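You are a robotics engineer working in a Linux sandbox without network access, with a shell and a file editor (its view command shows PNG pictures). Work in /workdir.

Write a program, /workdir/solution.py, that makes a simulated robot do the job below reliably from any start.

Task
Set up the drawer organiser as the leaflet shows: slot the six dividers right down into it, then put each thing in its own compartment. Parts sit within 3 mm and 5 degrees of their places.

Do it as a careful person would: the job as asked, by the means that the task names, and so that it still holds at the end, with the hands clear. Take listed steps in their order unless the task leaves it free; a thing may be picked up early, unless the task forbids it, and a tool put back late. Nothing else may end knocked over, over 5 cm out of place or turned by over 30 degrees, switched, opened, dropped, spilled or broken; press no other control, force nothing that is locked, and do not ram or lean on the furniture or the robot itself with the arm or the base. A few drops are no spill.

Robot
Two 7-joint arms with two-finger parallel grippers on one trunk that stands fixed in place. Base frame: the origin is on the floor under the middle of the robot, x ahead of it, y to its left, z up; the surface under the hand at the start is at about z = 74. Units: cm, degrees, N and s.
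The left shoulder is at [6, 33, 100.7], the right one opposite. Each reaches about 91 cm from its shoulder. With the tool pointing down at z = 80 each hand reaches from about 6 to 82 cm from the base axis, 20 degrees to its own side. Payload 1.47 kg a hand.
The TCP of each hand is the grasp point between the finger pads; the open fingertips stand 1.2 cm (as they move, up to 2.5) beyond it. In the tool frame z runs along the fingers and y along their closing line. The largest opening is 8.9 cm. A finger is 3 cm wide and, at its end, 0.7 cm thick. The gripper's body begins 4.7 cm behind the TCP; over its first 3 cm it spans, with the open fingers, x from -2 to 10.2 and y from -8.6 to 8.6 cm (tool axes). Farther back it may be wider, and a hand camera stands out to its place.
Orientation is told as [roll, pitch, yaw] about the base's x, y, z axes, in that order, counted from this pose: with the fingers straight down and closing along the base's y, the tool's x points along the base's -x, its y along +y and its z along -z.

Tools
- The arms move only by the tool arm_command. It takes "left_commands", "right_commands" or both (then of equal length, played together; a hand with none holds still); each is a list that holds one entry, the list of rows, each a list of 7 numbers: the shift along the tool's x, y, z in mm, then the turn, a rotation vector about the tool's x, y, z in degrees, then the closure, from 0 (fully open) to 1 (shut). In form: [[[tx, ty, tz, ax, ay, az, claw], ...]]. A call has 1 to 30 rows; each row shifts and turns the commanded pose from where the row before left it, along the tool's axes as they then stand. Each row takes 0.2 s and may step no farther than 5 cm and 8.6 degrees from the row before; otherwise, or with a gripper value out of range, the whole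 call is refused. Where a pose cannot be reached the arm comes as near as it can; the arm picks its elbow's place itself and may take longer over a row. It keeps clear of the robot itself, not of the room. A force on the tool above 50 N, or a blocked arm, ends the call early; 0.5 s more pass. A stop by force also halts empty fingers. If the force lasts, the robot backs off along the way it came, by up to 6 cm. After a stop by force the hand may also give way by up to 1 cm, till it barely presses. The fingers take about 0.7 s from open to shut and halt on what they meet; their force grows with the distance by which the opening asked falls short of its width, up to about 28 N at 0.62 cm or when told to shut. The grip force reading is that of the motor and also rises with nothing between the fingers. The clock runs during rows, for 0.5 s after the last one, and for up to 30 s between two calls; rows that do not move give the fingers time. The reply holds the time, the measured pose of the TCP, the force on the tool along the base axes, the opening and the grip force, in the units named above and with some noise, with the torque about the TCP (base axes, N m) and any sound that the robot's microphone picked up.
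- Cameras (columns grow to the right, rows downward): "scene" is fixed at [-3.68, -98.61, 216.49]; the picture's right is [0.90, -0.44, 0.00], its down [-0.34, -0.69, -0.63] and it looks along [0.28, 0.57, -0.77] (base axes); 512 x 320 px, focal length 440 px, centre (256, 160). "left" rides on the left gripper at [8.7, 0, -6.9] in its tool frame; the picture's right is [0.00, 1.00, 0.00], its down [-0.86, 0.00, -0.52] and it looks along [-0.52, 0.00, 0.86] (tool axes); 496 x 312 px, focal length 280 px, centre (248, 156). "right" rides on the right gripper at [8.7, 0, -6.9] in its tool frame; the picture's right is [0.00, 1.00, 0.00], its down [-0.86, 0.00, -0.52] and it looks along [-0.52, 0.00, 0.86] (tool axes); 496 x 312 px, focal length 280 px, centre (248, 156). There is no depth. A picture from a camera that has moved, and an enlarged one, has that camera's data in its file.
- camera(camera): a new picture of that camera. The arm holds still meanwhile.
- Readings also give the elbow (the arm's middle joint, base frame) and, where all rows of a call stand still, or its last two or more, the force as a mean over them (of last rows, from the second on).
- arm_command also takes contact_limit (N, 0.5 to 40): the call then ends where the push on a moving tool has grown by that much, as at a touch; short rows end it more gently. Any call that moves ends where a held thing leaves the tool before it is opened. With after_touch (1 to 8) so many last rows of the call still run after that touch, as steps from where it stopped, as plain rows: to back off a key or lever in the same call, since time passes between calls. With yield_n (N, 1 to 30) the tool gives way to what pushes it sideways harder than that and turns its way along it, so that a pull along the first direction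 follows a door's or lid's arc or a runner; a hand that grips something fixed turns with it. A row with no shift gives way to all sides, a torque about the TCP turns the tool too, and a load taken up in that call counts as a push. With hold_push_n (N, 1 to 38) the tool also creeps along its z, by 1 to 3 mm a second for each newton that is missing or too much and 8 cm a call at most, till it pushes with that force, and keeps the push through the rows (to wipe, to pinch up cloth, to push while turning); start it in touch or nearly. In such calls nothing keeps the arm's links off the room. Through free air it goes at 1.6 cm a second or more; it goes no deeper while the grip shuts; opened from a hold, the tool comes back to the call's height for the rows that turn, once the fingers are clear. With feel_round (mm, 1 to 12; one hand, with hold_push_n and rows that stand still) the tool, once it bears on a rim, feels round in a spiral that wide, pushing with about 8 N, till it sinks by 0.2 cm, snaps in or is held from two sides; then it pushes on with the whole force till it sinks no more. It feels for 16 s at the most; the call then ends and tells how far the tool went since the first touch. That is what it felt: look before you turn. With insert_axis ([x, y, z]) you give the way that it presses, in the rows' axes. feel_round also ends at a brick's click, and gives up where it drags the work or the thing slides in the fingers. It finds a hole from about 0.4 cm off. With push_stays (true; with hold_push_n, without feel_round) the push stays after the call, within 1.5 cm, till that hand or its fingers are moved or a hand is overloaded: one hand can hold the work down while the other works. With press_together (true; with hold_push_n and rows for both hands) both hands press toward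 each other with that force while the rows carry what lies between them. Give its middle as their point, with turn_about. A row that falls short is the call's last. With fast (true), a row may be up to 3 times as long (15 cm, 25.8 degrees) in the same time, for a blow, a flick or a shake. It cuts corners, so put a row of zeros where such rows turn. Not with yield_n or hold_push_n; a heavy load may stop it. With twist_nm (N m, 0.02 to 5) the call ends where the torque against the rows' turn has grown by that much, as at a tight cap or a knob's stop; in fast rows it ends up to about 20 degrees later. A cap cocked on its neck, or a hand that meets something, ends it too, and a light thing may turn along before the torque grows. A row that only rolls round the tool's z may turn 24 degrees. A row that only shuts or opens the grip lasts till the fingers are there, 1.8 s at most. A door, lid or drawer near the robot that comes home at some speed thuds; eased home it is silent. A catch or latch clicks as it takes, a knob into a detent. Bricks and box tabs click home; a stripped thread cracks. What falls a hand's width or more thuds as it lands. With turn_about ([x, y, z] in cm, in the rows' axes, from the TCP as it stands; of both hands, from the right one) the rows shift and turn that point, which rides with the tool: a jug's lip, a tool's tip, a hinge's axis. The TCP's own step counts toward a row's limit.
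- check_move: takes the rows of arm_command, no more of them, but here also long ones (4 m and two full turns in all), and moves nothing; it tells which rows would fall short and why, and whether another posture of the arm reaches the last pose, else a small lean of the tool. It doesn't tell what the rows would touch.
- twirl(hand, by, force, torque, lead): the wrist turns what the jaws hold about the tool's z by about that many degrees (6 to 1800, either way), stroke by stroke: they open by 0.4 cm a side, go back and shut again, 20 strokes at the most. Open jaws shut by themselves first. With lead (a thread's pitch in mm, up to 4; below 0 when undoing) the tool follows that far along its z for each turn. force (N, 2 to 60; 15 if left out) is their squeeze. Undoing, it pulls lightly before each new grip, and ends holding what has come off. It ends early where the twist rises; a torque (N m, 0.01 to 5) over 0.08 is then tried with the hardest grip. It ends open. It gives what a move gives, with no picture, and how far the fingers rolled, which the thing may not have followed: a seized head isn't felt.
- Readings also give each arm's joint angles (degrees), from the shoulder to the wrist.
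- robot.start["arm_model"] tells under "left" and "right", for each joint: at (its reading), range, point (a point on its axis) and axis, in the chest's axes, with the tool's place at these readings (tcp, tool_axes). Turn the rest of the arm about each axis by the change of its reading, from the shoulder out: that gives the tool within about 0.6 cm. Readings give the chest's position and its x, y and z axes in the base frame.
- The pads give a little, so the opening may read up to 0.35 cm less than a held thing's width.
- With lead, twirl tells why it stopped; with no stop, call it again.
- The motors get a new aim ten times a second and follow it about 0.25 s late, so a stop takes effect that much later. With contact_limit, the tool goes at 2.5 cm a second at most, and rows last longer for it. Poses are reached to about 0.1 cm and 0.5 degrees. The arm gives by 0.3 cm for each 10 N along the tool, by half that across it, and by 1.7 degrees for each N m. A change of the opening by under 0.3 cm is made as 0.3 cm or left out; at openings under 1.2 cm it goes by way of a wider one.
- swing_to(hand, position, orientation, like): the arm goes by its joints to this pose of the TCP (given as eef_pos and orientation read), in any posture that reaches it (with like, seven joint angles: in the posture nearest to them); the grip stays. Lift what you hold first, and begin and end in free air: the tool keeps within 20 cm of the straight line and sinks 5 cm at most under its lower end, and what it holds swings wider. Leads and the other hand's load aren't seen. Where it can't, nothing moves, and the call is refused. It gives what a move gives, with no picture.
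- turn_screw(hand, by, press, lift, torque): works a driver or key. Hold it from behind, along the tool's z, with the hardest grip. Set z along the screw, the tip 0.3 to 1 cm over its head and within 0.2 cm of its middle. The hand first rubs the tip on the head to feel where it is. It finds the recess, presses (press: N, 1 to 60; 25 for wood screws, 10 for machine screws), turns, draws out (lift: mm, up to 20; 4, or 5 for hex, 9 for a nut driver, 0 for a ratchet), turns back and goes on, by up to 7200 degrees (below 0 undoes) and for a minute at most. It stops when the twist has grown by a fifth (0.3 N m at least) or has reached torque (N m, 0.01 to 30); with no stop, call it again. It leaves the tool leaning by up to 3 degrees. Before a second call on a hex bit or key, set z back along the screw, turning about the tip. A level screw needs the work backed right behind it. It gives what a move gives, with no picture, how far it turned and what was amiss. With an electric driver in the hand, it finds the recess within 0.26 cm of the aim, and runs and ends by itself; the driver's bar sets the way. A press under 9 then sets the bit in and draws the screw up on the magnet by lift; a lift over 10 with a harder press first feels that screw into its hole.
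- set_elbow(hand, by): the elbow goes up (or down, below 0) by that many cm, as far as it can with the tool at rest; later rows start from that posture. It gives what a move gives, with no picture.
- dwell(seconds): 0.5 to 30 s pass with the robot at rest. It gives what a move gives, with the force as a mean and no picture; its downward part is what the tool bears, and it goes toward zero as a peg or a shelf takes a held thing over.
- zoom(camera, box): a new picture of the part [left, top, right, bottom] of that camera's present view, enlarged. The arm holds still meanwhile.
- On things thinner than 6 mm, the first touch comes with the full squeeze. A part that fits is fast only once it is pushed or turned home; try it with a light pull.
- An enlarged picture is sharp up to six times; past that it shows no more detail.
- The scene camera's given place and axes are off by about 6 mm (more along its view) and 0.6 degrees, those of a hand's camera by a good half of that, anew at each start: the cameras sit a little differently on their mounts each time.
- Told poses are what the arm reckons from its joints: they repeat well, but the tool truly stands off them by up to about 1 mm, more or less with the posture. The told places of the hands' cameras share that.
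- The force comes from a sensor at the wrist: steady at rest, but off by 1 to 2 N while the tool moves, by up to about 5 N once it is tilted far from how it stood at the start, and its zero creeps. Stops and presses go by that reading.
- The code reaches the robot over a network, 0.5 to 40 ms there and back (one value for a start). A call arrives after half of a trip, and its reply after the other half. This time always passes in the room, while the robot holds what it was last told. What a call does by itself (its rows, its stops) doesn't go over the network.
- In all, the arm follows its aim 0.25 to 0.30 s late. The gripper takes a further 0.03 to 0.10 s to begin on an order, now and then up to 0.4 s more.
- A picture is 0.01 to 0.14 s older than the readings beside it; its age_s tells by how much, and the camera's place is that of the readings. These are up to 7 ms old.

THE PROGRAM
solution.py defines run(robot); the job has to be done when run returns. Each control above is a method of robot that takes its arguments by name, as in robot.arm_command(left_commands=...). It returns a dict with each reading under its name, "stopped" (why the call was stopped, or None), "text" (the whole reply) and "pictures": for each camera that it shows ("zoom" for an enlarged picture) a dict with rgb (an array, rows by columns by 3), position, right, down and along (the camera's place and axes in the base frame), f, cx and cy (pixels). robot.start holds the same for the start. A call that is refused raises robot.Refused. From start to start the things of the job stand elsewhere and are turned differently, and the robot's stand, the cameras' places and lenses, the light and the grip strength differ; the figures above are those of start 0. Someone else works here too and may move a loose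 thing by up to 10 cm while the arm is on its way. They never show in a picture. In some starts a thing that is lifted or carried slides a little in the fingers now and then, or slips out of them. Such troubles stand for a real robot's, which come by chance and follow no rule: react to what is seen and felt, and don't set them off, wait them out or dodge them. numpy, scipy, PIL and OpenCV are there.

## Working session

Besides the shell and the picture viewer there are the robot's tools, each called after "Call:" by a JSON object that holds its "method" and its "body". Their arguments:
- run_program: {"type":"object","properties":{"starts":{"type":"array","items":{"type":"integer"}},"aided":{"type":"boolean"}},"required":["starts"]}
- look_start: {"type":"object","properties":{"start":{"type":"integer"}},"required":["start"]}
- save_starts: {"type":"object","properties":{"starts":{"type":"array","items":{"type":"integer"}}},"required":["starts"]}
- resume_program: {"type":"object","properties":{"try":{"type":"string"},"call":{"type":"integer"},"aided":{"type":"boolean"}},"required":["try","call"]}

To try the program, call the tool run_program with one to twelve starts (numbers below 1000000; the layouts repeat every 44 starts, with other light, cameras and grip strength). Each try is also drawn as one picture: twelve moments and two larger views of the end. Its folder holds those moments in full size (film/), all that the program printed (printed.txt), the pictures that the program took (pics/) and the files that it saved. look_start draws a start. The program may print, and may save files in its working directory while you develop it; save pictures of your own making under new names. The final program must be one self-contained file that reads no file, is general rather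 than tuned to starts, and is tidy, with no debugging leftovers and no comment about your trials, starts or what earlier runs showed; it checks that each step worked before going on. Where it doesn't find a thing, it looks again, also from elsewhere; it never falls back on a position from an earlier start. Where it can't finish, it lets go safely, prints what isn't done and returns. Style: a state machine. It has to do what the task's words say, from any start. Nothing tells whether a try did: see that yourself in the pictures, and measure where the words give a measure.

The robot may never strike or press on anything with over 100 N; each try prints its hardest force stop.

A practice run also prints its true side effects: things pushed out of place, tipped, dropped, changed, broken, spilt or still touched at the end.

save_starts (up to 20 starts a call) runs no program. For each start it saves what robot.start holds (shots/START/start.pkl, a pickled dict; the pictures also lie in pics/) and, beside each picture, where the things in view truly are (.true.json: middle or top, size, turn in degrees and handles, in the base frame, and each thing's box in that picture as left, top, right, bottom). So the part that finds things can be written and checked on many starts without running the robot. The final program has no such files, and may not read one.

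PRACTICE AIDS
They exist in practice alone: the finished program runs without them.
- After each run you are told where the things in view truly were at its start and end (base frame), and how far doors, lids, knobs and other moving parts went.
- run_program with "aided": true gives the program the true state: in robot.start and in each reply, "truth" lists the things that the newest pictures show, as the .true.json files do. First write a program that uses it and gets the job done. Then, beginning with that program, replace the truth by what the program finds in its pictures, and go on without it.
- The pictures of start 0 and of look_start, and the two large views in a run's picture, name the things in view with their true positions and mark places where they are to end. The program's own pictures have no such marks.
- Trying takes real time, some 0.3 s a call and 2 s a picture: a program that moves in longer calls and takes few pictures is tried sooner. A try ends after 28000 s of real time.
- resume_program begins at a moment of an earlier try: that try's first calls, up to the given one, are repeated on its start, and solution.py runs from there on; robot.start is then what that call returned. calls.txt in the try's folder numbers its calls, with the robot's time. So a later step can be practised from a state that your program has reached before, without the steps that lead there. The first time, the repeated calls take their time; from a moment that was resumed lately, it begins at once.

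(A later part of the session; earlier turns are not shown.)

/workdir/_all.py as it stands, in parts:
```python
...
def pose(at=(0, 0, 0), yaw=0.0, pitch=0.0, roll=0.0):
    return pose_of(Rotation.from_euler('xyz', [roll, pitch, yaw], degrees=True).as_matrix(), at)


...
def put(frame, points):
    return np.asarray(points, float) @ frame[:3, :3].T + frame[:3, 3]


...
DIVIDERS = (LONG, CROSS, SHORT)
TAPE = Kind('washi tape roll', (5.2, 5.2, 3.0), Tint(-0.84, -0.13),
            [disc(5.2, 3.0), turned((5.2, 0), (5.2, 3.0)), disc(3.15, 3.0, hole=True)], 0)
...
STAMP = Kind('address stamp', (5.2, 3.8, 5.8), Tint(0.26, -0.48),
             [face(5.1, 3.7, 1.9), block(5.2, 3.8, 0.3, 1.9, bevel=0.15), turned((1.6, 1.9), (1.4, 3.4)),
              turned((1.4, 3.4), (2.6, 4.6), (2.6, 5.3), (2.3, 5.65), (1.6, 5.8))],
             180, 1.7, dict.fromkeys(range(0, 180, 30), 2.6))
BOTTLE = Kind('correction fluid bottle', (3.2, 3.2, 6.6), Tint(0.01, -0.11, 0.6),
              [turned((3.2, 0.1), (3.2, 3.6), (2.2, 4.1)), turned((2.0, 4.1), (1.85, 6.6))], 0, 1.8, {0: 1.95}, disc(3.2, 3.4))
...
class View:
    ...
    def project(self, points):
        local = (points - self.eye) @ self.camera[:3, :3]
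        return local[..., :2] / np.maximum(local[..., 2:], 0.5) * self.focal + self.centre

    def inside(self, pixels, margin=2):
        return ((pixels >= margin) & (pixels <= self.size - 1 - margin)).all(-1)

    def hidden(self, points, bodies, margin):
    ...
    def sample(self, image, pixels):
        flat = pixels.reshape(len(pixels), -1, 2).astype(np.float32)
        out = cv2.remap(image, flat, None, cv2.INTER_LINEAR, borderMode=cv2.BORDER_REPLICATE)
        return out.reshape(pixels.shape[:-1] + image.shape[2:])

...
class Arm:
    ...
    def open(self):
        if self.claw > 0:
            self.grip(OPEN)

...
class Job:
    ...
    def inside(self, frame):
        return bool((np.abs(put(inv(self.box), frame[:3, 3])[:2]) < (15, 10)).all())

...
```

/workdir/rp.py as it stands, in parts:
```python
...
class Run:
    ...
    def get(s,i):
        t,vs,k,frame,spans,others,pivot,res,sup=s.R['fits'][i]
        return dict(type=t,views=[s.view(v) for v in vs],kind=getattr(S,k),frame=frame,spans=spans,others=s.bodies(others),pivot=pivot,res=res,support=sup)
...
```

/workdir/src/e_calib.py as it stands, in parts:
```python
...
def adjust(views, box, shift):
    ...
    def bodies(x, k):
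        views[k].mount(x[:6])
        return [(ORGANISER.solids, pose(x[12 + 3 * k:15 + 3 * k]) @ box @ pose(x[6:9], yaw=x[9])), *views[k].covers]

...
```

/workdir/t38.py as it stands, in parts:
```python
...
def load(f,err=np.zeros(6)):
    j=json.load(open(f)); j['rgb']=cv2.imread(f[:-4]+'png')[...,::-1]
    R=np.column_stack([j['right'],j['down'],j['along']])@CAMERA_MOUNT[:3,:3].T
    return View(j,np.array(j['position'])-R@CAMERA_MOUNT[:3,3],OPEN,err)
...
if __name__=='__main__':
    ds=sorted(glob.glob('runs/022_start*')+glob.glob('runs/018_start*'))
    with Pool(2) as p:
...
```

```bash
cd /workdir && python score.py 025; grep -n "calibrated" runs/025_start116/log.txt | cut -c1-150 | awk 'NR%7==1'; grep -n "search\|TROUBLE\|found" runs/025_start116/log.txt | cut -c1-200 | head -70
```

```text
025_start64 wall 988 mean 0.5 max 1.2 nudges 0 blocked 0 troubles 1 []
025_start88 wall 972 mean 0.8 max 2.2 nudges 0 blocked 0 troubles 1 ['memo cube 2.2mm 0deg z-0.0 t0']
025_start92 wall 1088 mean 0.6 max 1.5 nudges 1 blocked 1 troubles 1 []
025_start97 wall 985 mean 0.7 max 1.9 nudges 1 blocked 0 troubles 1 ['address stamp 1.9mm 1deg z0.0 t0']
025_start101 wall 948 mean 0.6 max 1.6 nudges 1 blocked 1 troubles 0 []
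025_start106 wall 878 mean 0.5 max 1.6 nudges 1 blocked 1 troubles 0 ['block rubber 1.0mm -3deg z0.0 t0']
025_start108 wall 967 mean 0.9 max 1.7 nudges 2 blocked 0 troubles 0 []
025_start110 wall 950 mean 0.4 max 1.5 nudges 0 blocked 1 troubles 1 []
025_start112 wall 902 mean 28.2 max 440.8 nudges 2 blocked 1 troubles 0 ['washi tape roll 440.8mm 0deg z-0.1 t0', 'paste pot 1.8mm 0deg z-0.0 t0']
025_start114 wall 920 mean 0.5 max 1.1 nudges 2 blocked 1 troubles 0 []
025_start116 wall 1920 mean 94.1 max 472.0 nudges 1 blocked 1 troubles 8 ['block rubber 327.6mm 14deg z-0.1 t0', 'battery carton 355.2mm -49deg z-0.1 t0', 'memo cube 472.0mm 12deg z-0.1 t0', 'hole punch 249.3mm -81deg z-0.1 t0']
025_start118 wall 877 mean 10.4 max 163.2 nudges 1 blocked 0 troubles 0 ['washi tape roll 1.7mm 0deg z0.0 t0', 'drawing pin box 163.2mm 4deg z-0.1 t0', 'paste pot 2.1mm 0deg z-0.0 t0']
11:c17 f5 calibrated [0.07 0.09 0.02 -0.19 -0.00 0.31] [0.03 0.74] jitter 0.01 support 0.92
26:c30 f40 calibrated [-0.28 0.17 0.54 0.42 0.39 0.17] [0.08 0.70] jitter 0.01 support 0.89
38:c35 f71 search cross divider 0.65 fit(<59.41 47.09 74.60|0.0 0.0 -0.03> s0.76 n512) TRUE-[0.09 0.01 0.00] yaw 0 tilt 0 
39:c35 f72 search cross divider 0.69 fit(<59.50 43.87 74.60|0.0 0.0 -0.03> s0.70 n514) TRUE-[-0.00 0.03 0.00] yaw 0 tilt 0 
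40:c35 f73 search cross divider 0.69 fit(<59.43 40.68 74.60|0.0 0.0 -0.03> s0.62 n519) TRUE-[0.07 0.02 0.00] yaw 0 tilt 0 
41:c35 f74 search long divider 0.49 fit(<59.60 53.47 74.60|0.0 0.0 -0.05> s0.63 n795) TRUE-[-0.10 0.03 0.00] yaw 0 tilt 0 
42:c35 f75 search long divider 0.55 fit(<59.42 50.28 74.60|0.0 0.0 -0.04> s0.56 n743) TRUE-[0.08 0.02 0.00] yaw 0 tilt 0 
43:c35 f76 search short divider 0.71 fit(<59.48 37.47 74.60|0.0 0.0 0.01> s0.76 n376) TRUE-[0.02 0.03 0.00] yaw -0 tilt 0 
232:c248 f145 search memo cube 0.04 fit(<49.99 37.42 74.40|0.0 0.0 -0.12> s0.41 n165) TRUE-[6.11 -55.12 0.00] yaw 9 tilt 0 
233:c248 f146 search staple box 0.40 fit(<72.98 3.30 74.40|0.0 0.0 2.68> s0.74 n768) TRUE-[0.02 0.00 -0.00] yaw 0 tilt 0 
234:c248 f147 search drawing pin box 0.50 fit(<72.97 31.34 74.40|0.0 0.0 3.65> s0.79 n753)  
235:c248 f148 search paper clip tub 0.66 fit(<49.18 -27.98 74.40|0.0 0.0 0.00> s0.78 n326) TRUE-[0.02 -0.02 0.00] yaw 0 tilt 0 
236:c248 f149 search paste pot 0.75 fit(<75.56 23.51 74.40|0.0 0.0 0.00> s0.81 n309) TRUE-[0.04 -0.01 0.00] yaw 0 tilt 0 
237:c248 f150 search washi tape roll 0.39 fit(<67.58 -16.28 74.40|0.0 0.0 0.00> s0.88 n526)  
238:c248 f151 search battery carton 0.10 fit(<58.69 -25.47 74.40|0.0 0.0 112.49> s0.32 n443) TRUE-[-12.39 7.77 0.00] yaw -74 tilt 0 
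239:c248 f152 search block rubber 0.09 fit(<64.68 -24.32 74.40|0.0 0.0 101.16> s0.97 n151) TRUE-[0.02 0.02 0.00] yaw -0 tilt 0 
240:c248 f153 search twine spool 0.70 fit(<47.24 -9.69 74.40|0.0 0.0 0.00> s0.86 n442)  
241:c248 f154 search address stamp 0.24 fit(<58.84 -26.97 74.40|0.0 0.0 116.91> s0.80 n381) TRUE-[0.06 -0.03 -0.00] yaw -1 tilt 0 
242:c248 f155 search correction fluid bottle 0.44 fit(<73.97 8.92 74.40|0.0 0.0 0.00> s0.87 n138) TRUE-[0.03 -0.02 0.00] yaw 0 tilt 0 
243:c248 f156 search rubber band tub 0.55 fit(<55.45 -10.43 74.40|0.0 0.0 0.00> s0.88 n398)  
244:c248 f157 search stamp tin 0.60 fit(<72.97 17.31 74.40|0.0 0.0 -3.70> s0.90 n305)  
245:c248 f158 search hole punch 0.25 fit(<65.57 -7.18 74.40|0.0 0.0 5.89> s0.73 n590) TRUE-[0.03 -0.02 -0.00] yaw 0 tilt 0 
408:c412 f210 search memo cube 0.04 fit(<49.99 37.45 74.40|0.0 0.0 0.04> s0.39 n164) TRUE-[6.11 -55.15 0.00] yaw 9 tilt 0 
409:c412 f211 search staple box 0.39 fit(<72.98 3.30 74.40|0.0 0.0 2.95> s0.74 n760) TRUE-[0.02 -0.00 -0.00] yaw 0 tilt 0 [moved 0.01]
410:c412 f212 search paper clip tub 0.65 fit(<49.19 -27.97 74.40|0.0 0.0 0.00> s0.78 n332) TRUE-[0.01 -0.03 0.00] yaw 0 tilt 0 [moved 0.01]
411:c412 f213 search paste pot 0.74 fit(<75.57 23.51 74.40|0.0 0.0 0.00> s0.83 n311) TRUE-[0.03 -0.01 0.00] yaw 0 tilt 0 [moved 0.01]
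412:c412 f214 search battery carton 0.08 fit(<49.67 37.42 74.40|0.0 0.0 90.00> s0.35 n149) TRUE-[-3.37 -55.12 0.00] yaw -52 tilt 0 
413:c412 f215 search block rubber 0.10 fit(<64.68 -24.32 74.40|0.0 0.0 101.12> s0.98 n151) TRUE-[0.02 0.02 0.00] yaw -0 tilt 0 
414:c412 f216 search address stamp 0.25 fit(<58.84 -26.98 74.40|0.0 0.0 116.64> s0.77 n381) TRUE-[0.06 -0.02 -0.00] yaw -1 tilt 0 [moved 0.00]
415:c412 f217 search correction fluid bottle 0.45 fit(<73.98 8.90 74.40|0.0 0.0 0.00> s0.89 n138) TRUE-[0.02 -0.00 0.00] yaw 0 tilt 0 [moved 0.02]
416:c412 f218 search hole punch 0.25 fit(<65.55 -7.13 74.40|0.0 0.0 5.92> s0.75 n593) TRUE-[0.05 -0.07 -0.00] yaw 0 tilt 0 [moved 0.05]
421:c419 f219 search block rubber 0.10 fit(<64.68 -24.32 74.40|0.0 0.0 101.12> s0.98 n151) TRUE-[0.02 0.02 0.00] yaw -0 tilt 0 
430:c433 f220 search memo cube 0.04 fit(<50.12 37.01 74.40|0.0 0.0 -0.17> s0.42 n118) TRUE-[5.98 -54.71 0.00] yaw 9 tilt 0 
431:c433 f221 search staple box 0.43 fit(<73.00 3.34 74.40|0.0 0.0 2.89> s0.82 n873) TRUE-[-0.00 -0.04 -0.00] yaw 0 tilt 0 [moved 0.05]
432:c433 f222 search paper clip tub 0.73 fit(<49.19 -27.96 74.40|0.0 0.0 0.00> s0.83 n312) TRUE-[0.01 -0.04 0.00] yaw 0 tilt 0 [moved 0.00]
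433:c433 f223 search paste pot 0.73 fit(<75.59 23.53 74.40|0.0 0.0 0.00> s0.87 n268) TRUE-[0.01 -0.03 0.00] yaw 0 tilt 0 [moved 0.03]
434:c433 f224 search battery carton 0.08 fit(<66.03 38.31 74.40|0.0 0.0 89.87> s0.41 n248) TRUE-[-19.73 -56.01 0.00] yaw -52 tilt 0 
435:c433 f225 search block rubber 0.07 fit(<64.70 -24.29 74.40|0.0 0.0 101.25> s0.94 n185) TRUE-[0.00 -0.01 0.00] yaw -0 tilt 0 
436:c433 f226 search address stamp 0.29 fit(<58.84 -26.95 74.40|0.0 0.0 116.28> s0.80 n467) TRUE-[0.06 -0.05 -0.00] yaw -0 tilt 0 [moved 0.03]
437:c433 f227 search correction fluid bottle 0.46 fit(<73.99 8.94 74.40|0.0 0.0 0.00> s0.85 n127) TRUE-[0.01 -0.04 0.00] yaw 0 tilt 0 [moved 0.03]
438:c433 f228 search hole punch 0.29 fit(<65.66 -7.11 74.40|0.0 0.0 5.99> s0.78 n783) TRUE-[-0.06 -0.09 -0.00] yaw 0 tilt 0 [moved 0.11]
442:c439 f229 search block rubber 0.09 fit(<64.09 -25.21 74.40|0.0 0.0 11.10> s0.45 n183) TRUE-[0.61 0.91 0.00] yaw 90 tilt 0 
451:c453 f230 search memo cube 0.03 fit(<49.09 38.57 74.40|0.0 0.0 -0.03> s0.28 n334) TRUE-[7.01 -56.27 0.00] yaw 9 tilt 0 
452:c453 f231 search staple box 0.47 fit(<73.00 3.28 74.40|0.0 0.0 3.35> s0.81 n981) TRUE-[0.00 0.02 -0.00] yaw -0 tilt 0 [moved 0.06]
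453:c453 f232 search paper clip tub 0.64 fit(<49.18 -27.99 74.40|0.0 0.0 0.00> s0.79 n326) TRUE-[0.02 -0.01 0.00] yaw 0 tilt 0 [moved 0.02]
454:c453 f233 search paste pot 0.73 fit(<75.56 23.50 74.40|0.0 0.0 0.00> s0.77 n284) TRUE-[0.04 -0.00 0.00] yaw 0 tilt 0 [moved 0.04]
455:c453 f234 search battery carton 0.14 fit(<58.54 -25.36 74.40|0.0 0.0 114.24> s0.34 n415) TRUE-[-12.24 7.66 0.00] yaw -76 tilt 0 
456:c453 f235 search block rubber 0.08 fit(<64.68 -24.34 74.40|0.0 0.0 101.03> s0.95 n132) TRUE-[0.02 0.04 0.00] yaw -0 tilt 0 
457:c453 f236 search address stamp 0.25 fit(<58.40 -26.10 74.40|0.0 0.0 117.19> s0.27 n352) TRUE-[0.50 -0.90 -0.00] yaw -1 tilt 0 [moved 0.96]
458:c453 f237 search correction fluid bottle 0.48 fit(<73.98 8.92 74.40|0.0 0.0 0.00> s0.87 n137) TRUE-[0.02 -0.02 0.00] yaw 0 tilt 0 [moved 0.02]
459:c453 f238 search hole punch 0.21 fit(<65.55 -7.09 74.40|0.0 0.0 6.38> s0.73 n486) TRUE-[0.05 -0.11 -0.00] yaw -0 tilt 0 [moved 0.11]
463:c459 f239 search block rubber 0.08 fit(<64.68 -24.34 74.40|0.0 0.0 101.03> s0.95 n132) TRUE-[0.02 0.04 0.00] yaw -0 tilt 0 
464:c459 f239 TROUBLE the block rubber is not to be seen
480:c477 f241 search memo cube 0.03 fit(<50.01 37.45 74.40|0.0 0.0 -0.01> s0.40 n168) TRUE-[6.09 -55.15 0.00] yaw 9 tilt 0 
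481:c477 f242 search staple box 0.39 fit(<72.97 3.30 74.40|0.0 0.0 2.94> s0.73 n762) TRUE-[0.03 -0.00 -0.00] yaw 0 tilt 0 [moved 0.03]
482:c477 f243 search paper clip tub 0.66 fit(<49.18 -27.97 74.40|0.0 0.0 0.00> s0.78 n330) TRUE-[0.02 -0.03 0.00] yaw 0 tilt 0 [moved 0.02]
483:c477 f244 search paste pot 0.75 fit(<75.57 23.52 74.40|0.0 0.0 0.00> s0.81 n310) TRUE-[0.03 -0.02 0.00] yaw 0 tilt 0 [moved 0.02]
484:c477 f245 search battery carton 0.08 fit(<49.68 37.42 74.40|0.0 0.0 90.04> s0.39 n167) TRUE-[-3.38 -55.12 0.00] yaw -52 tilt 0 
485:c477 f246 search block rubber 0.08 fit(<64.67 -24.31 74.40|0.0 0.0 101.10> s0.98 n151) TRUE-[0.03 0.01 0.00] yaw -0 tilt 0 
486:c477 f247 search address stamp 0.23 fit(<58.83 -26.96 74.40|0.0 0.0 116.93> s0.81 n381) TRUE-[0.07 -0.04 -0.00] yaw -1 tilt 0 
487:c477 f248 search correction fluid bottle 0.45 fit(<73.98 8.92 74.40|0.0 0.0 0.00> s0.91 n138) TRUE-[0.02 -0.02 0.00] yaw 0 tilt 0 [moved 0.00]
488:c477 f249 search hole punch 0.25 fit(<65.54 -7.11 74.40|0.0 0.0 6.83> s0.71 n590) TRUE-[0.06 -0.09 -0.00] yaw -1 tilt 0 [moved 0.02]
493:c484 f250 search block rubber 0.08 fit(<64.07 -25.22 74.40|0.0 0.0 10.54> s0.40 n152) TRUE-[0.63 0.92 0.00] yaw -90 tilt 0 
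502:c498 f251 search memo cube 0.04 fit(<50.15 37.02 74.40|0.0 0.0 0.01> s0.40 n115) TRUE-[5.95 -54.72 0.00] yaw 9 tilt 0 
503:c498 f252 search staple box 0.43 fit(<72.99 3.35 74.40|0.0 0.0 2.40> s0.83 n885) TRUE-[0.01 -0.05 -0.00] yaw 1 tilt 0 [moved 0.05]
504:c498 f253 search paper clip tub 0.74 fit(<49.19 -27.96 74.40|0.0 0.0 0.00> s0.82 n312) TRUE-[0.01 -0.04 0.00] yaw 0 tilt 0 [moved 0.01]
505:c498 f254 search paste pot 0.73 fit(<75.59 23.55 74.40|0.0 0.0 0.00> s0.88 n267) TRUE-[0.01 -0.05 0.00] yaw 0 tilt 0 [moved 0.03]
506:c498 f255 search battery carton 0.05 fit(<46.28 -17.63 74.40|0.0 0.0 38.16> s0.87 n414) TRUE-[0.02 -0.07 0.00] yaw -0 tilt 0 
507:c498 f256 search block rubber 0.10 fit(<64.68 -24.30 74.40|0.0 0.0 101.13> s0.92 n185) TRUE-[0.02 0.00 0.00] yaw -0 tilt 0 
508:c498 f257 search address stamp 0.32 fit(<58.84 -26.95 74.40|0.0 0.0 116.52> s0.80 n463) TRUE-[0.06 -0.05 -0.00] yaw -1 tilt 0 [moved 0.01]
509:c498 f258 search correction fluid bottle 0.46 fit(<74.00 8.92 74.40|0.0 0.0 0.00> s0.87 n126) TRUE-[0.00 -0.02 0.00] yaw 0 tilt 0 [moved 0.02]
510:c498 f259 search hole punch 0.29 fit(<65.64 -7.11 74.40|0.0 0.0 6.12> s0.79 n782) TRUE-[-0.04 -0.09 -0.00] yaw -0 tilt 0 [moved 0.09]
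```

View /workdir/runs/025_start116/film.png

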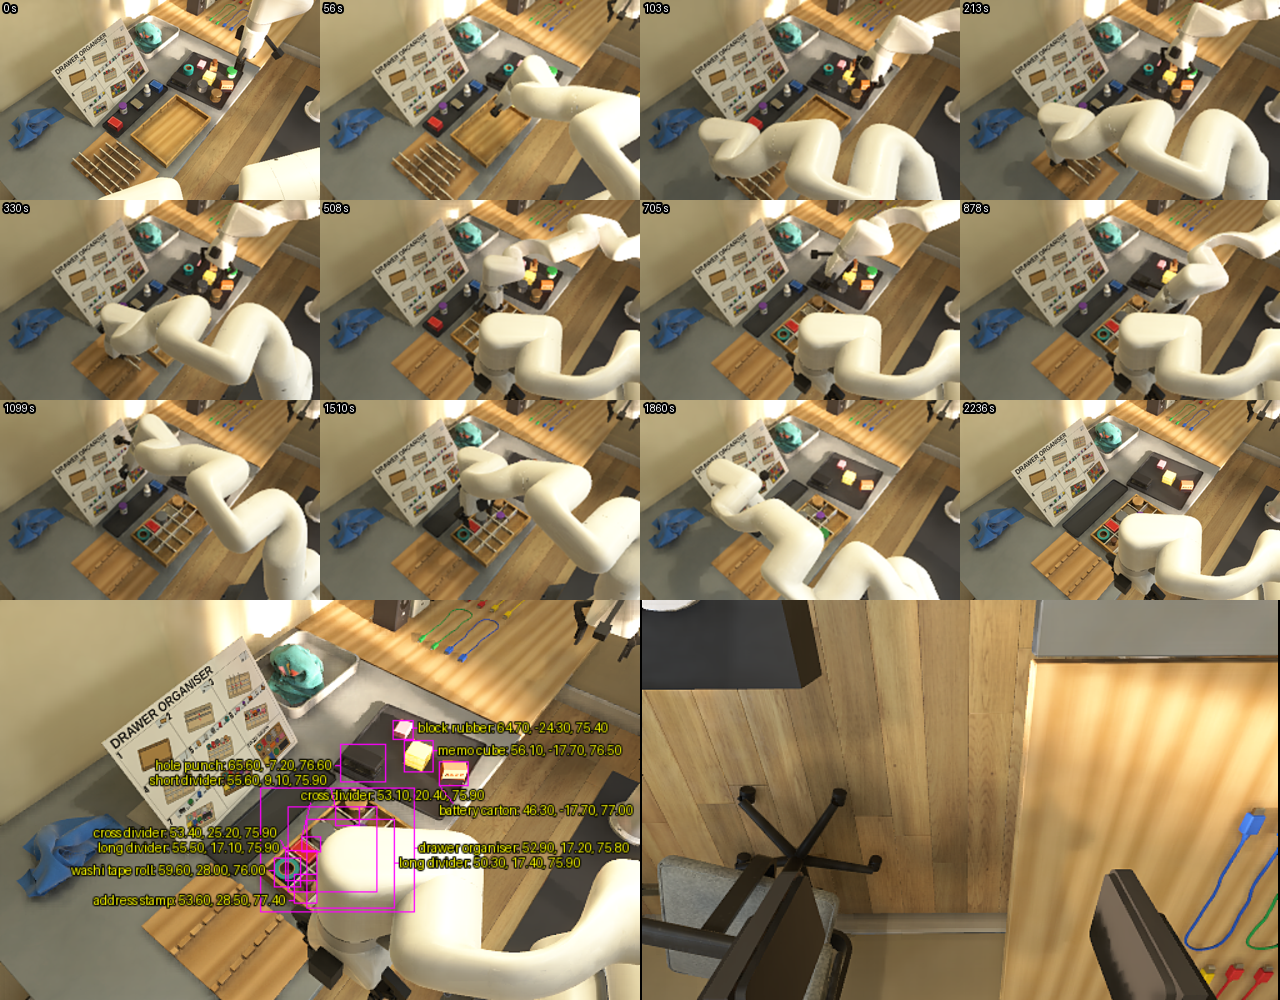

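```bash
cd /workdir && cat > t39.py <<'EOF'
from lib import *
R=pickle.load(open(sys.argv[1]+'/rec.pkl','rb'))
f=R['fits'][int(sys.argv[2])]
ims=[cv2.imdecode(R['views'][v[0]]['png'],1)[...,::-1] for v in f[1]]
while len(ims)%3: ims.append(ims[0]*0)
cv2.imwrite('pics/v.png',np.vstack([np.hstack(ims[k:k+3]) for k in range(0,len(ims),3)]))
EOF
python t39.py runs/025_start116 145; cat rp.py | head -40
```

```text
from lib import *
class Run:
    def __init__(s,name):
        s.R=pickle.load(open(glob.glob(f'/workdir/runs/{name}/rec.pkl')[0],'rb')); s.cache={}
    def bodies(s,bs): return [(eval(n,vars(S)),f) for n,f in bs]
    def view(s,ref):
        no,cam,cov=ref; d=s.R['views'][no]
        pic=dict(rgb=cv2.imdecode(d['png'],1),f=d['f'],cx=d['centre'][0]+.5,cy=d['centre'][1]+.5,right=cam[:3,0],down=cam[:3,1],along=cam[:3,2])
        v=View(pic,d['tool'][:3,3],d['opening'],np.zeros(6)); v.tool=d['tool']; v.camera=cam; v.eye=cam[:3,3]; v.covers=s.bodies(cov); v.truth=d['truth']; v.call=d['call']
        return v
    def get(s,i):
        t,vs,k,frame,spans,others,pivot,res,sup=s.R['fits'][i]
        return dict(type=t,views=[s.view(v) for v in vs],kind=getattr(S,k),frame=frame,spans=spans,others=s.bodies(others),pivot=pivot,res=res,support=sup)
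    def redo(s,i,**kw):
        g={**s.get(i),**kw}
        if g['type']=='fit': return fit(g['views'],g['kind'],g['frame'],g['spans'],g['others'],g['pivot'])
        return search(g['views'],g['kind'],g['frame'],*g['spans'],g['others'])
    def show(s,i,scale=1.5,k=0,gamma=.8,res=None,extra=()):
        g=s.get(i); v=g['views'][k]
        im=draw(v,[(g['kind'].solids,g['res'] if res is None else res)],scale,others=v.covers+g['others'],gamma=gamma)
        for j in extra:
            h=s.get(j); im=draw(v,[(h['kind'].solids,h['res'])],scale,col=(255,0,255),im=im,others=v.covers+h['others'])
        cv2.putText(im,f"f{i} {g['kind'].name} {g['support']:.2f}",(3,14),0,.5,(255,255,0)); return im
def tr(v,kind,frame):
    S.TRUTH[:]=v.truth; return truth(kind,frame)
if __name__=='__main__':
    ims=[]; sc=1.5
    for a in sys.argv[1:]:
        if a.startswith('x'): sc=float(a[1:])
        elif '_' in a: r=Run(a)
        else:
            p=[int(b) for b in a.split('+')]; ims.append(r.show(p[0],sc,extra=p[1:]))
    tile(ims,int(3.05/sc))
```

View /workdir/pics/v.png

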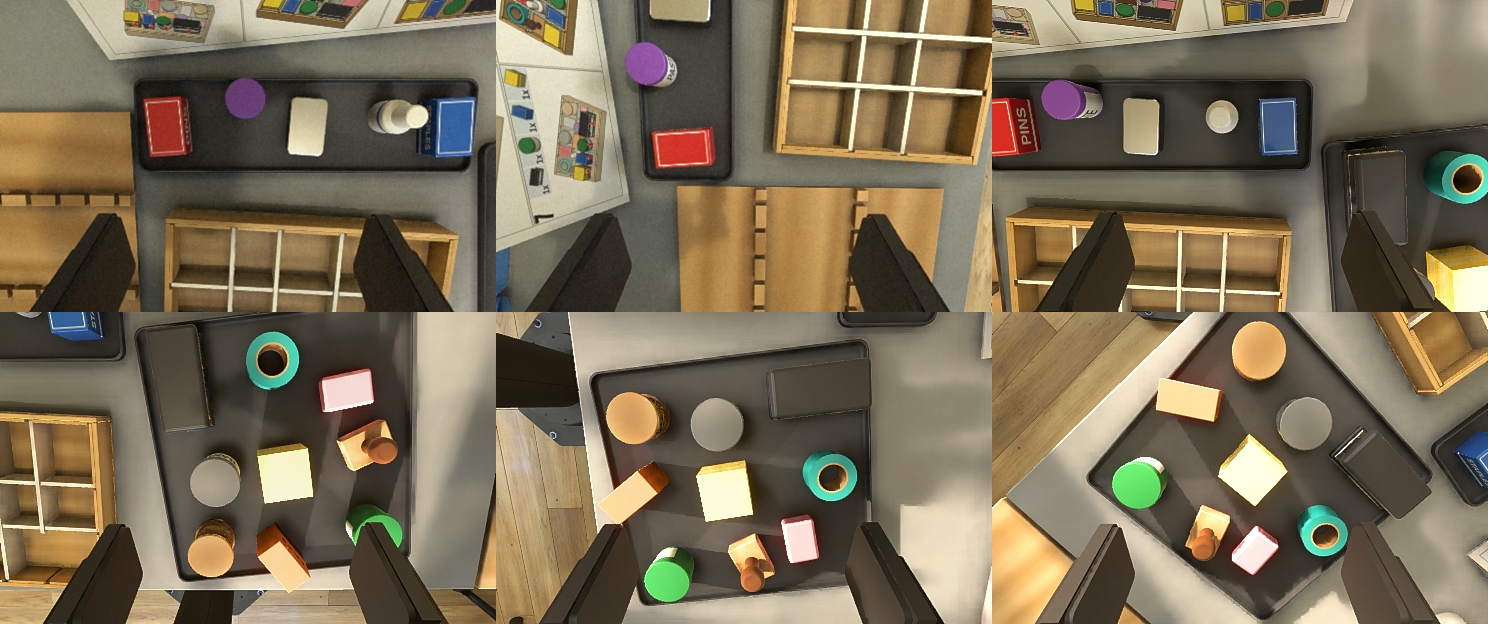

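Call:
{"method": "save_starts", "body": {"starts": [132,133,134,135,136,137,138,139,140,141,142,143,144,145,146,147,148,149,150,151]}}

```text
shots/132: start.pkl, pics/000_scene.true.json, pics/000_right.true.json, pics/000_left.true.json
shots/133: start.pkl, pics/000_scene.true.json, pics/000_right.true.json, pics/000_left.true.json
shots/134: start.pkl, pics/000_scene.true.json, pics/000_right.true.json, pics/000_left.true.json
shots/135: start.pkl, pics/000_scene.true.json, pics/000_right.true.json, pics/000_left.true.json
shots/136: start.pkl, pics/000_scene.true.json, pics/000_right.true.json, pics/000_left.true.json
shots/137: start.pkl, pics/000_scene.true.json, pics/000_right.true.json, pics/000_left.true.json
shots/138: start.pkl, pics/000_scene.true.json, pics/000_right.true.json, pics/000_left.true.json
shots/139: start.pkl, pics/000_scene.true.json, pics/000_right.true.json, pics/000_left.true.json
shots/140: start.pkl, pics/000_scene.true.json, pics/000_right.true.json, pics/000_left.true.json
shots/141: start.pkl, pics/000_scene.true.json, pics/000_right.true.json, pics/000_left.true.json
shots/142: start.pkl, pics/000_scene.true.json, pics/000_right.true.json, pics/000_left.true.json
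shots/143: start.pkl, pics/000_scene.true.json, pics/000_right.true.json, pics/000_left.true.json
shots/144: start.pkl, pics/000_scene.true.json, pics/000_right.true.json, pics/000_left.true.json
shots/145: start.pkl, pics/000_scene.true.json, pics/000_right.true.json, pics/000_left.true.json
shots/146: start.pkl, pics/000_scene.true.json, pics/000_right.true.json, pics/000_left.true.json
shots/147: start.pkl, pics/000_scene.true.json, pics/000_right.true.json, pics/000_left.true.json
shots/148: start.pkl, pics/000_scene.true.json, pics/000_right.true.json, pics/000_left.true.json
shots/149: start.pkl, pics/000_scene.true.json, pics/000_right.true.json, pics/000_left.true.json
shots/150: start.pkl, pics/000_scene.true.json, pics/000_right.true.json, pics/000_left.true.json
shots/151: start.pkl, pics/000_scene.true.json, pics/000_right.true.json, pics/000_left.true.json
```

```bash
cd /workdir && ls shots | tr '\n' ' '; cat > t40.py <<'EOF'
from rp import *
from multiprocessing import Pool
import os
def job(d):
    r=Run(os.path.basename(d)); out=[]; done=set()
    for i,f in enumerate(r.R['fits']):
        if f[0]!='search' or f[2] in (None,'ORGANISER') or f[2] in done: continue
        g=r.get(i); kind=g['kind']; done.add(f[2])
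        ts=[t for v in g['views'] for t in v.truth if t['name']==kind.name]
        frame=g['res']
        if ts and kind not in DIVIDERS:
            t=ts[0]; frame=pose((*t['centre'][:2],74.4),t['yaw']+(90 if t['size'][1]>t['size'][0] else 0))
        P=kind.mark.points; c=P.mean(0); P=put(frame,c+(P-c)*(0.8 if kind in (TAPE,STAMP,BOTTLE) else .5))
        for v in g['views']:
            px=v.project(P); ok=v.inside(px)&~v.hidden(P,v.covers,.1)
            if ok.mean()>.9:
                out.append((os.path.basename(d),f[2],np.median(v.sample(v.rgb,px[ok]),axis=0)))
    return out
if __name__=='__main__':
    ds=sorted(glob.glob('runs/025_start*')+glob.glob('runs/018_start*')+glob.glob('runs/017_start*')+glob.glob('runs/014_start*'))
    ds=[d for d in ds if os.path.exists(d+'/rec.pkl')]
    with Pool(2) as p: D=sum(p.map(job,ds),[])
    pickle.dump(D,open('colours.pkl','wb'))
    for k in sorted({d[1] for d in D}):
        C=np.array([d[2] for d in D if d[1]==k]); L=np.log(C+.047); b=C.max(1); kind=getattr(S,k)
        s='%-8s (%.2f %.2f)'%(k,kind.tint.red,kind.tint.blue)
        for lo,hi in ((0,.6),(.6,.8),(.8,.9),(.9,.95),(.95,.98),(.98,.99),(.99,1.1)):
            m=(b>=lo)&(b<hi)
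            s+=' | %3d %5.2f %5.2f'%(m.sum(),np.median(L[m,0]-L[m,1]),np.median(L[m,2]-L[m,1])) if m.any() else ' |   -            '
        print(s)
    for d in D:
        if d[0]=='025_start116' and d[1] in('MEMO','RUBBER','BATTERY','STAMP','TWINE'): print(d[1],d[2])
EOF
OMP_NUM_THREADS=1 python t40.py
```

```text
0 1 10 11 12 13 132 133 134 135 136 137 138 139 14 140 141 142 143 144 145 146 147 148 149 15 150 151 16 17 18 19 2 3 4 5 6 7 8 9 BANDS    (0.02 -0.12) |  39  0.03 -0.14 |  48  0.02 -0.14 |   3  0.02 -0.12 |   -             |   -             |   -             |   -            
BATTERY  (0.50 -0.82) |   -             |   7  0.51 -0.77 |  22  0.57 -0.88 |  14  0.58 -0.91 |  10  0.52 -0.82 |   3  0.51 -0.76 |  33  0.46 -0.74
BOTTLE   (0.01 -0.11) |   3  0.04 -0.17 |  25  0.04 -0.15 |  20  0.06 -0.17 |   3  0.01 -0.12 |   3  0.08 -0.18 |   3  0.04 -0.14 |   3  0.02 -0.15
CLIPS    (-0.69 -0.66) |  29 -0.68 -0.64 |  19 -0.69 -0.63 |   2 -0.79 -0.69 |   1 -0.78 -0.72 |   -             |   -             |   -            
CROSS    (0.04 -0.19) |   -             |  11  0.07 -0.21 |  18  0.04 -0.17 |  15  0.03 -0.17 |   5  0.04 -0.18 |   1  0.01 -0.10 |  10  0.02 -0.15
LONG     (0.04 -0.19) |   2  0.06 -0.23 |  21  0.05 -0.18 |  19  0.05 -0.19 |   7  0.04 -0.18 |   9  0.06 -0.16 |   -             |   2  0.00 -0.15
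MEMO     (0.07 -0.95) |   1  0.15 -1.18 |  12  0.09 -1.08 |  21  0.12 -1.08 |  20  0.13 -1.11 |   8  0.11 -0.98 |   6  0.10 -0.97 |  35  0.05 -0.88
PASTE    (0.49 0.55) |  56  0.47  0.53 |  33  0.50  0.59 |   1  0.43  0.49 |   -             |   -             |   -             |   -            
PINS     (1.12 -0.18) |  14  1.02 -0.19 |  30  1.14 -0.18 |  11  1.24 -0.17 |   2  1.18 -0.18 |   2  1.22 -0.20 |   1  1.37 -0.16 |   3  1.32 -0.16
PUNCH    (0.04 -0.17) |  96  0.05 -0.17 |   -             |   -             |   -             |   -             |   -             |   -            
RUBBER   (0.46 -0.03) |  10  0.51 -0.03 |  63  0.50 -0.02 |  10  0.49 -0.03 |   1  0.41 -0.03 |   1  0.11 -0.02 |   -             |   5  0.32 -0.05
SHORT    (0.04 -0.19) |   -             |   4  0.10 -0.23 |  13  0.05 -0.17 |  15  0.02 -0.15 |  11  0.05 -0.14 |   1  0.02 -0.18 |  16  0.02 -0.15
STAMP    (0.26 -0.48) |  50  0.27 -0.51 |  33  0.28 -0.51 |   2  0.29 -0.55 |   5  0.23 -0.46 |   -             |   -             |   -            
STAPLES  (-0.55 0.41) |  31 -0.30  0.33 |  28 -0.58  0.41 |   4 -0.57  0.41 |   1 -0.62  0.43 |   -             |   -             |   -            
TAPE     (-0.84 -0.13) |  57 -0.80 -0.16 |  45 -0.84 -0.14 |   2 -0.89 -0.15 |   -             |   -             |   -             |   -            
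TIN      (0.03 -0.22) |   5  0.07 -0.26 |  27  0.05 -0.24 |  19  0.03 -0.18 |   9  0.02 -0.16 |   4  0.02 -0.14 |   -             |   6  0.00 -0.02
TWINE    (0.24 -0.51) |   1  0.23 -0.45 |  17  0.20 -0.42 |  21  0.25 -0.46 |  16  0.22 -0.44 |   5  0.21 -0.43 |   1  0.19 -0.40 |  13  0.19 -0.48
MEMO [0.97 0.96 0.81]
MEMO [0.99 0.99 0.85]
MEMO [1.   1.   0.89]
BATTERY [0.98 0.84 0.61]
BATTERY [0.99 0.86 0.63]
BATTERY [1.   0.89 0.65]
RUBBER [0.96 0.85 0.83]
RUBBER [1.   0.88 0.86]
RUBBER [1.   0.93 0.9 ]
TWINE [0.85 0.64 0.4 ]
TWINE [0.86 0.64 0.39]
TWINE [0.89 0.66 0.39]
STAMP [0.9  0.71 0.43]
STAMP [0.92 0.75 0.46]
STAMP [0.94 0.77 0.47]
```

Call:
{"method": "save_starts", "body": {"starts": [152,153,154,155,156,157,158,159,160,161,162,163,176,177,178,179,180,181,182,183]}}

```text
shots/152: start.pkl, pics/000_scene.true.json, pics/000_right.true.json, pics/000_left.true.json
shots/153: start.pkl, pics/000_scene.true.json, pics/000_right.true.json, pics/000_left.true.json
shots/154: start.pkl, pics/000_scene.true.json, pics/000_right.true.json, pics/000_left.true.json
shots/155: start.pkl, pics/000_scene.true.json, pics/000_right.true.json, pics/000_left.true.json
shots/156: start.pkl, pics/000_scene.true.json, pics/000_right.true.json, pics/000_left.true.json
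shots/157: start.pkl, pics/000_scene.true.json, pics/000_right.true.json, pics/000_left.true.json
shots/158: start.pkl, pics/000_scene.true.json, pics/000_right.true.json, pics/000_left.true.json
shots/159: start.pkl, pics/000_scene.true.json, pics/000_right.true.json, pics/000_left.true.json
shots/160: start.pkl, pics/000_scene.true.json, pics/000_right.true.json, pics/000_left.true.json
shots/161: start.pkl, pics/000_scene.true.json, pics/000_right.true.json, pics/000_left.true.json
shots/162: start.pkl, pics/000_scene.true.json, pics/000_right.true.json, pics/000_left.true.json
shots/163: start.pkl, pics/000_scene.true.json, pics/000_right.true.json, pics/000_left.true.json
shots/176: start.pkl, pics/000_scene.true.json, pics/000_right.true.json, pics/000_left.true.json
shots/177: start.pkl, pics/000_scene.true.json, pics/000_right.true.json, pics/000_left.true.json
shots/178: start.pkl, pics/000_scene.true.json, pics/000_right.true.json, pics/000_left.true.json
shots/179: start.pkl, pics/000_scene.true.json, pics/000_right.true.json, pics/000_left.true.json
shots/180: start.pkl, pics/000_scene.true.json, pics/000_right.true.json, pics/000_left.true.json
shots/181: start.pkl, pics/000_scene.true.json, pics/000_right.true.json, pics/000_left.true.json
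shots/182: start.pkl, pics/000_scene.true.json, pics/000_right.true.json, pics/000_left.true.json
shots/183: start.pkl, pics/000_scene.true.json, pics/000_right.true.json, pics/000_left.true.json
```

Call:
{"method": "save_starts", "body": {"starts": [184,185,186,187,188,189,190,191,192,193,194,195,196,197,198,199,200,201,202,203]}}

```text
shots/184: start.pkl, pics/000_scene.true.json, pics/000_right.true.json, pics/000_left.true.json
shots/185: start.pkl, pics/000_scene.true.json, pics/000_right.true.json, pics/000_left.true.json
shots/186: start.pkl, pics/000_scene.true.json, pics/000_right.true.json, pics/000_left.true.json
shots/187: start.pkl, pics/000_scene.true.json, pics/000_right.true.json, pics/000_left.true.json
shots/188: start.pkl, pics/000_scene.true.json, pics/000_right.true.json, pics/000_left.true.json
shots/189: start.pkl, pics/000_scene.true.json, pics/000_right.true.json, pics/000_left.true.json
shots/190: start.pkl, pics/000_scene.true.json, pics/000_right.true.json, pics/000_left.true.json
shots/191: start.pkl, pics/000_scene.true.json, pics/000_right.true.json, pics/000_left.true.json
shots/192: start.pkl, pics/000_scene.true.json, pics/000_right.true.json, pics/000_left.true.json
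shots/193: start.pkl, pics/000_scene.true.json, pics/000_right.true.json, pics/000_left.true.json
shots/194: start.pkl, pics/000_scene.true.json, pics/000_right.true.json, pics/000_left.true.json
shots/195: start.pkl, pics/000_scene.true.json, pics/000_right.true.json, pics/000_left.true.json
shots/196: start.pkl, pics/000_scene.true.json, pics/000_right.true.json, pics/000_left.true.json
shots/197: start.pkl, pics/000_scene.true.json, pics/000_right.true.json, pics/000_left.true.json
shots/198: start.pkl, pics/000_scene.true.json, pics/000_right.true.json, pics/000_left.true.json
shots/199: start.pkl, pics/000_scene.true.json, pics/000_right.true.json, pics/000_left.true.json
shots/200: start.pkl, pics/000_scene.true.json, pics/000_right.true.json, pics/000_left.true.json
shots/201: start.pkl, pics/000_scene.true.json, pics/000_right.true.json, pics/000_left.true.json
shots/202: start.pkl, pics/000_scene.true.json, pics/000_right.true.json, pics/000_left.true.json
shots/203: start.pkl, pics/000_scene.true.json, pics/000_right.true.json, pics/000_left.true.json
```

Call:
{"method": "save_starts", "body": {"starts": [204,205,206,207,220,221,222,223,224,225,226,227,228,229,230,231,232,233,234,235]}}

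```text
shots/204: start.pkl, pics/000_scene.true.json, pics/000_right.true.json, pics/000_left.true.json
shots/205: start.pkl, pics/000_scene.true.json, pics/000_right.true.json, pics/000_left.true.json
shots/206: start.pkl, pics/000_scene.true.json, pics/000_right.true.json, pics/000_left.true.json
shots/207: start.pkl, pics/000_scene.true.json, pics/000_right.true.json, pics/000_left.true.json
shots/220: start.pkl, pics/000_scene.true.json, pics/000_right.true.json, pics/000_left.true.json
shots/221: start.pkl, pics/000_scene.true.json, pics/000_right.true.json, pics/000_left.true.json
shots/222: start.pkl, pics/000_scene.true.json, pics/000_right.true.json, pics/000_left.true.json
shots/223: start.pkl, pics/000_scene.true.json, pics/000_right.true.json, pics/000_left.true.json
shots/224: start.pkl, pics/000_scene.true.json, pics/000_right.true.json, pics/000_left.true.json
shots/225: start.pkl, pics/000_scene.true.json, pics/000_right.true.json, pics/000_left.true.json
shots/226: start.pkl, pics/000_scene.true.json, pics/000_right.true.json, pics/000_left.true.json
shots/227: start.pkl, pics/000_scene.true.json, pics/000_right.true.json, pics/000_left.true.json
shots/228: start.pkl, pics/000_scene.true.json, pics/000_right.true.json, pics/000_left.true.json
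shots/229: start.pkl, pics/000_scene.true.json, pics/000_right.true.json, pics/000_left.true.json
shots/230: start.pkl, pics/000_scene.true.json, pics/000_right.true.json, pics/000_left.true.json
shots/231: start.pkl, pics/000_scene.true.json, pics/000_right.true.json, pics/000_left.true.json
shots/232: start.pkl, pics/000_scene.true.json, pics/000_right.true.json, pics/000_left.true.json
shots/233: start.pkl, pics/000_scene.true.json, pics/000_right.true.json, pics/000_left.true.json
shots/234: start.pkl, pics/000_scene.true.json, pics/000_right.true.json, pics/000_left.true.json
shots/235: start.pkl, pics/000_scene.true.json, pics/000_right.true.json, pics/000_left.true.json
```

Call:
{"method": "save_starts", "body": {"starts": [236,237,238,239,240,241,242,243,244,245,246,247,248,249,250,251,264,265,266,116]}}

```text
shots/236: start.pkl, pics/000_scene.true.json, pics/000_right.true.json, pics/000_left.true.json
shots/237: start.pkl, pics/000_scene.true.json, pics/000_right.true.json, pics/000_left.true.json
shots/238: start.pkl, pics/000_scene.true.json, pics/000_right.true.json, pics/000_left.true.json
shots/239: start.pkl, pics/000_scene.true.json, pics/000_right.true.json, pics/000_left.true.json
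shots/240: start.pkl, pics/000_scene.true.json, pics/000_right.true.json, pics/000_left.true.json
shots/241: start.pkl, pics/000_scene.true.json, pics/000_right.true.json, pics/000_left.true.json
shots/242: start.pkl, pics/000_scene.true.json, pics/000_right.true.json, pics/000_left.true.json
shots/243: start.pkl, pics/000_scene.true.json, pics/000_right.true.json, pics/000_left.true.json
shots/244: start.pkl, pics/000_scene.true.json, pics/000_right.true.json, pics/000_left.true.json
shots/245: start.pkl, pics/000_scene.true.json, pics/000_right.true.json, pics/000_left.true.json
shots/246: start.pkl, pics/000_scene.true.json, pics/000_right.true.json, pics/000_left.true.json
shots/247: start.pkl, pics/000_scene.true.json, pics/000_right.true.json, pics/000_left.true.json
shots/248: start.pkl, pics/000_scene.true.json, pics/000_right.true.json, pics/000_left.true.json
shots/249: start.pkl, pics/000_scene.true.json, pics/000_right.true.json, pics/000_left.true.json
shots/250: start.pkl, pics/000_scene.true.json, pics/000_right.true.json, pics/000_left.true.json
shots/251: start.pkl, pics/000_scene.true.json, pics/000_right.true.json, pics/000_left.true.json
shots/264: start.pkl, pics/000_scene.true.json, pics/000_right.true.json, pics/000_left.true.json
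shots/265: start.pkl, pics/000_scene.true.json, pics/000_right.true.json, pics/000_left.true.json
shots/266: start.pkl, pics/000_scene.true.json, pics/000_right.true.json, pics/000_left.true.json
shots/116: start.pkl, pics/000_scene.true.json, pics/000_right.true.json, pics/000_left.true.json
```

```bash
cd /workdir && cat > t41.py <<'EOF'
import glob,json,cv2,numpy as np,sys
ds=sorted([int(d.split('/')[1]) for d in glob.glob('shots/*')]); ds=[d for d in ds if d>100]
ims=[]
for d in ds:
    im=cv2.imread(f'shots/{d}/pics/000_scene.png'); T=json.load(open(f'shots/{d}/pics/000_scene.true.json'))
    if isinstance(T,dict): T=T.get('things',T)
    B=np.array([t['box'] for t in T if 'box' in t]); c=(B[:,:2].min(0)+B[:,2:].max(0))/2
    im=np.pad(im,((200,200),(200,200),(0,0))); x,y=(c+200).astype(int)
    im=cv2.resize(im[y-110:y+110,x-125:x+125],(196,172),interpolation=cv2.INTER_AREA); cv2.putText(im,str(d),(2,14),0,.5,(0,255,255),2); ims.append(im)
while len(ims)%10: ims.append(ims[0]*0)
cv2.imwrite('pics/v.png',np.vstack([np.hstack(ims[k:k+10]) for k in range(0,len(ims),10)]))
EOF
python t41.py
```

```text
(no output)
```

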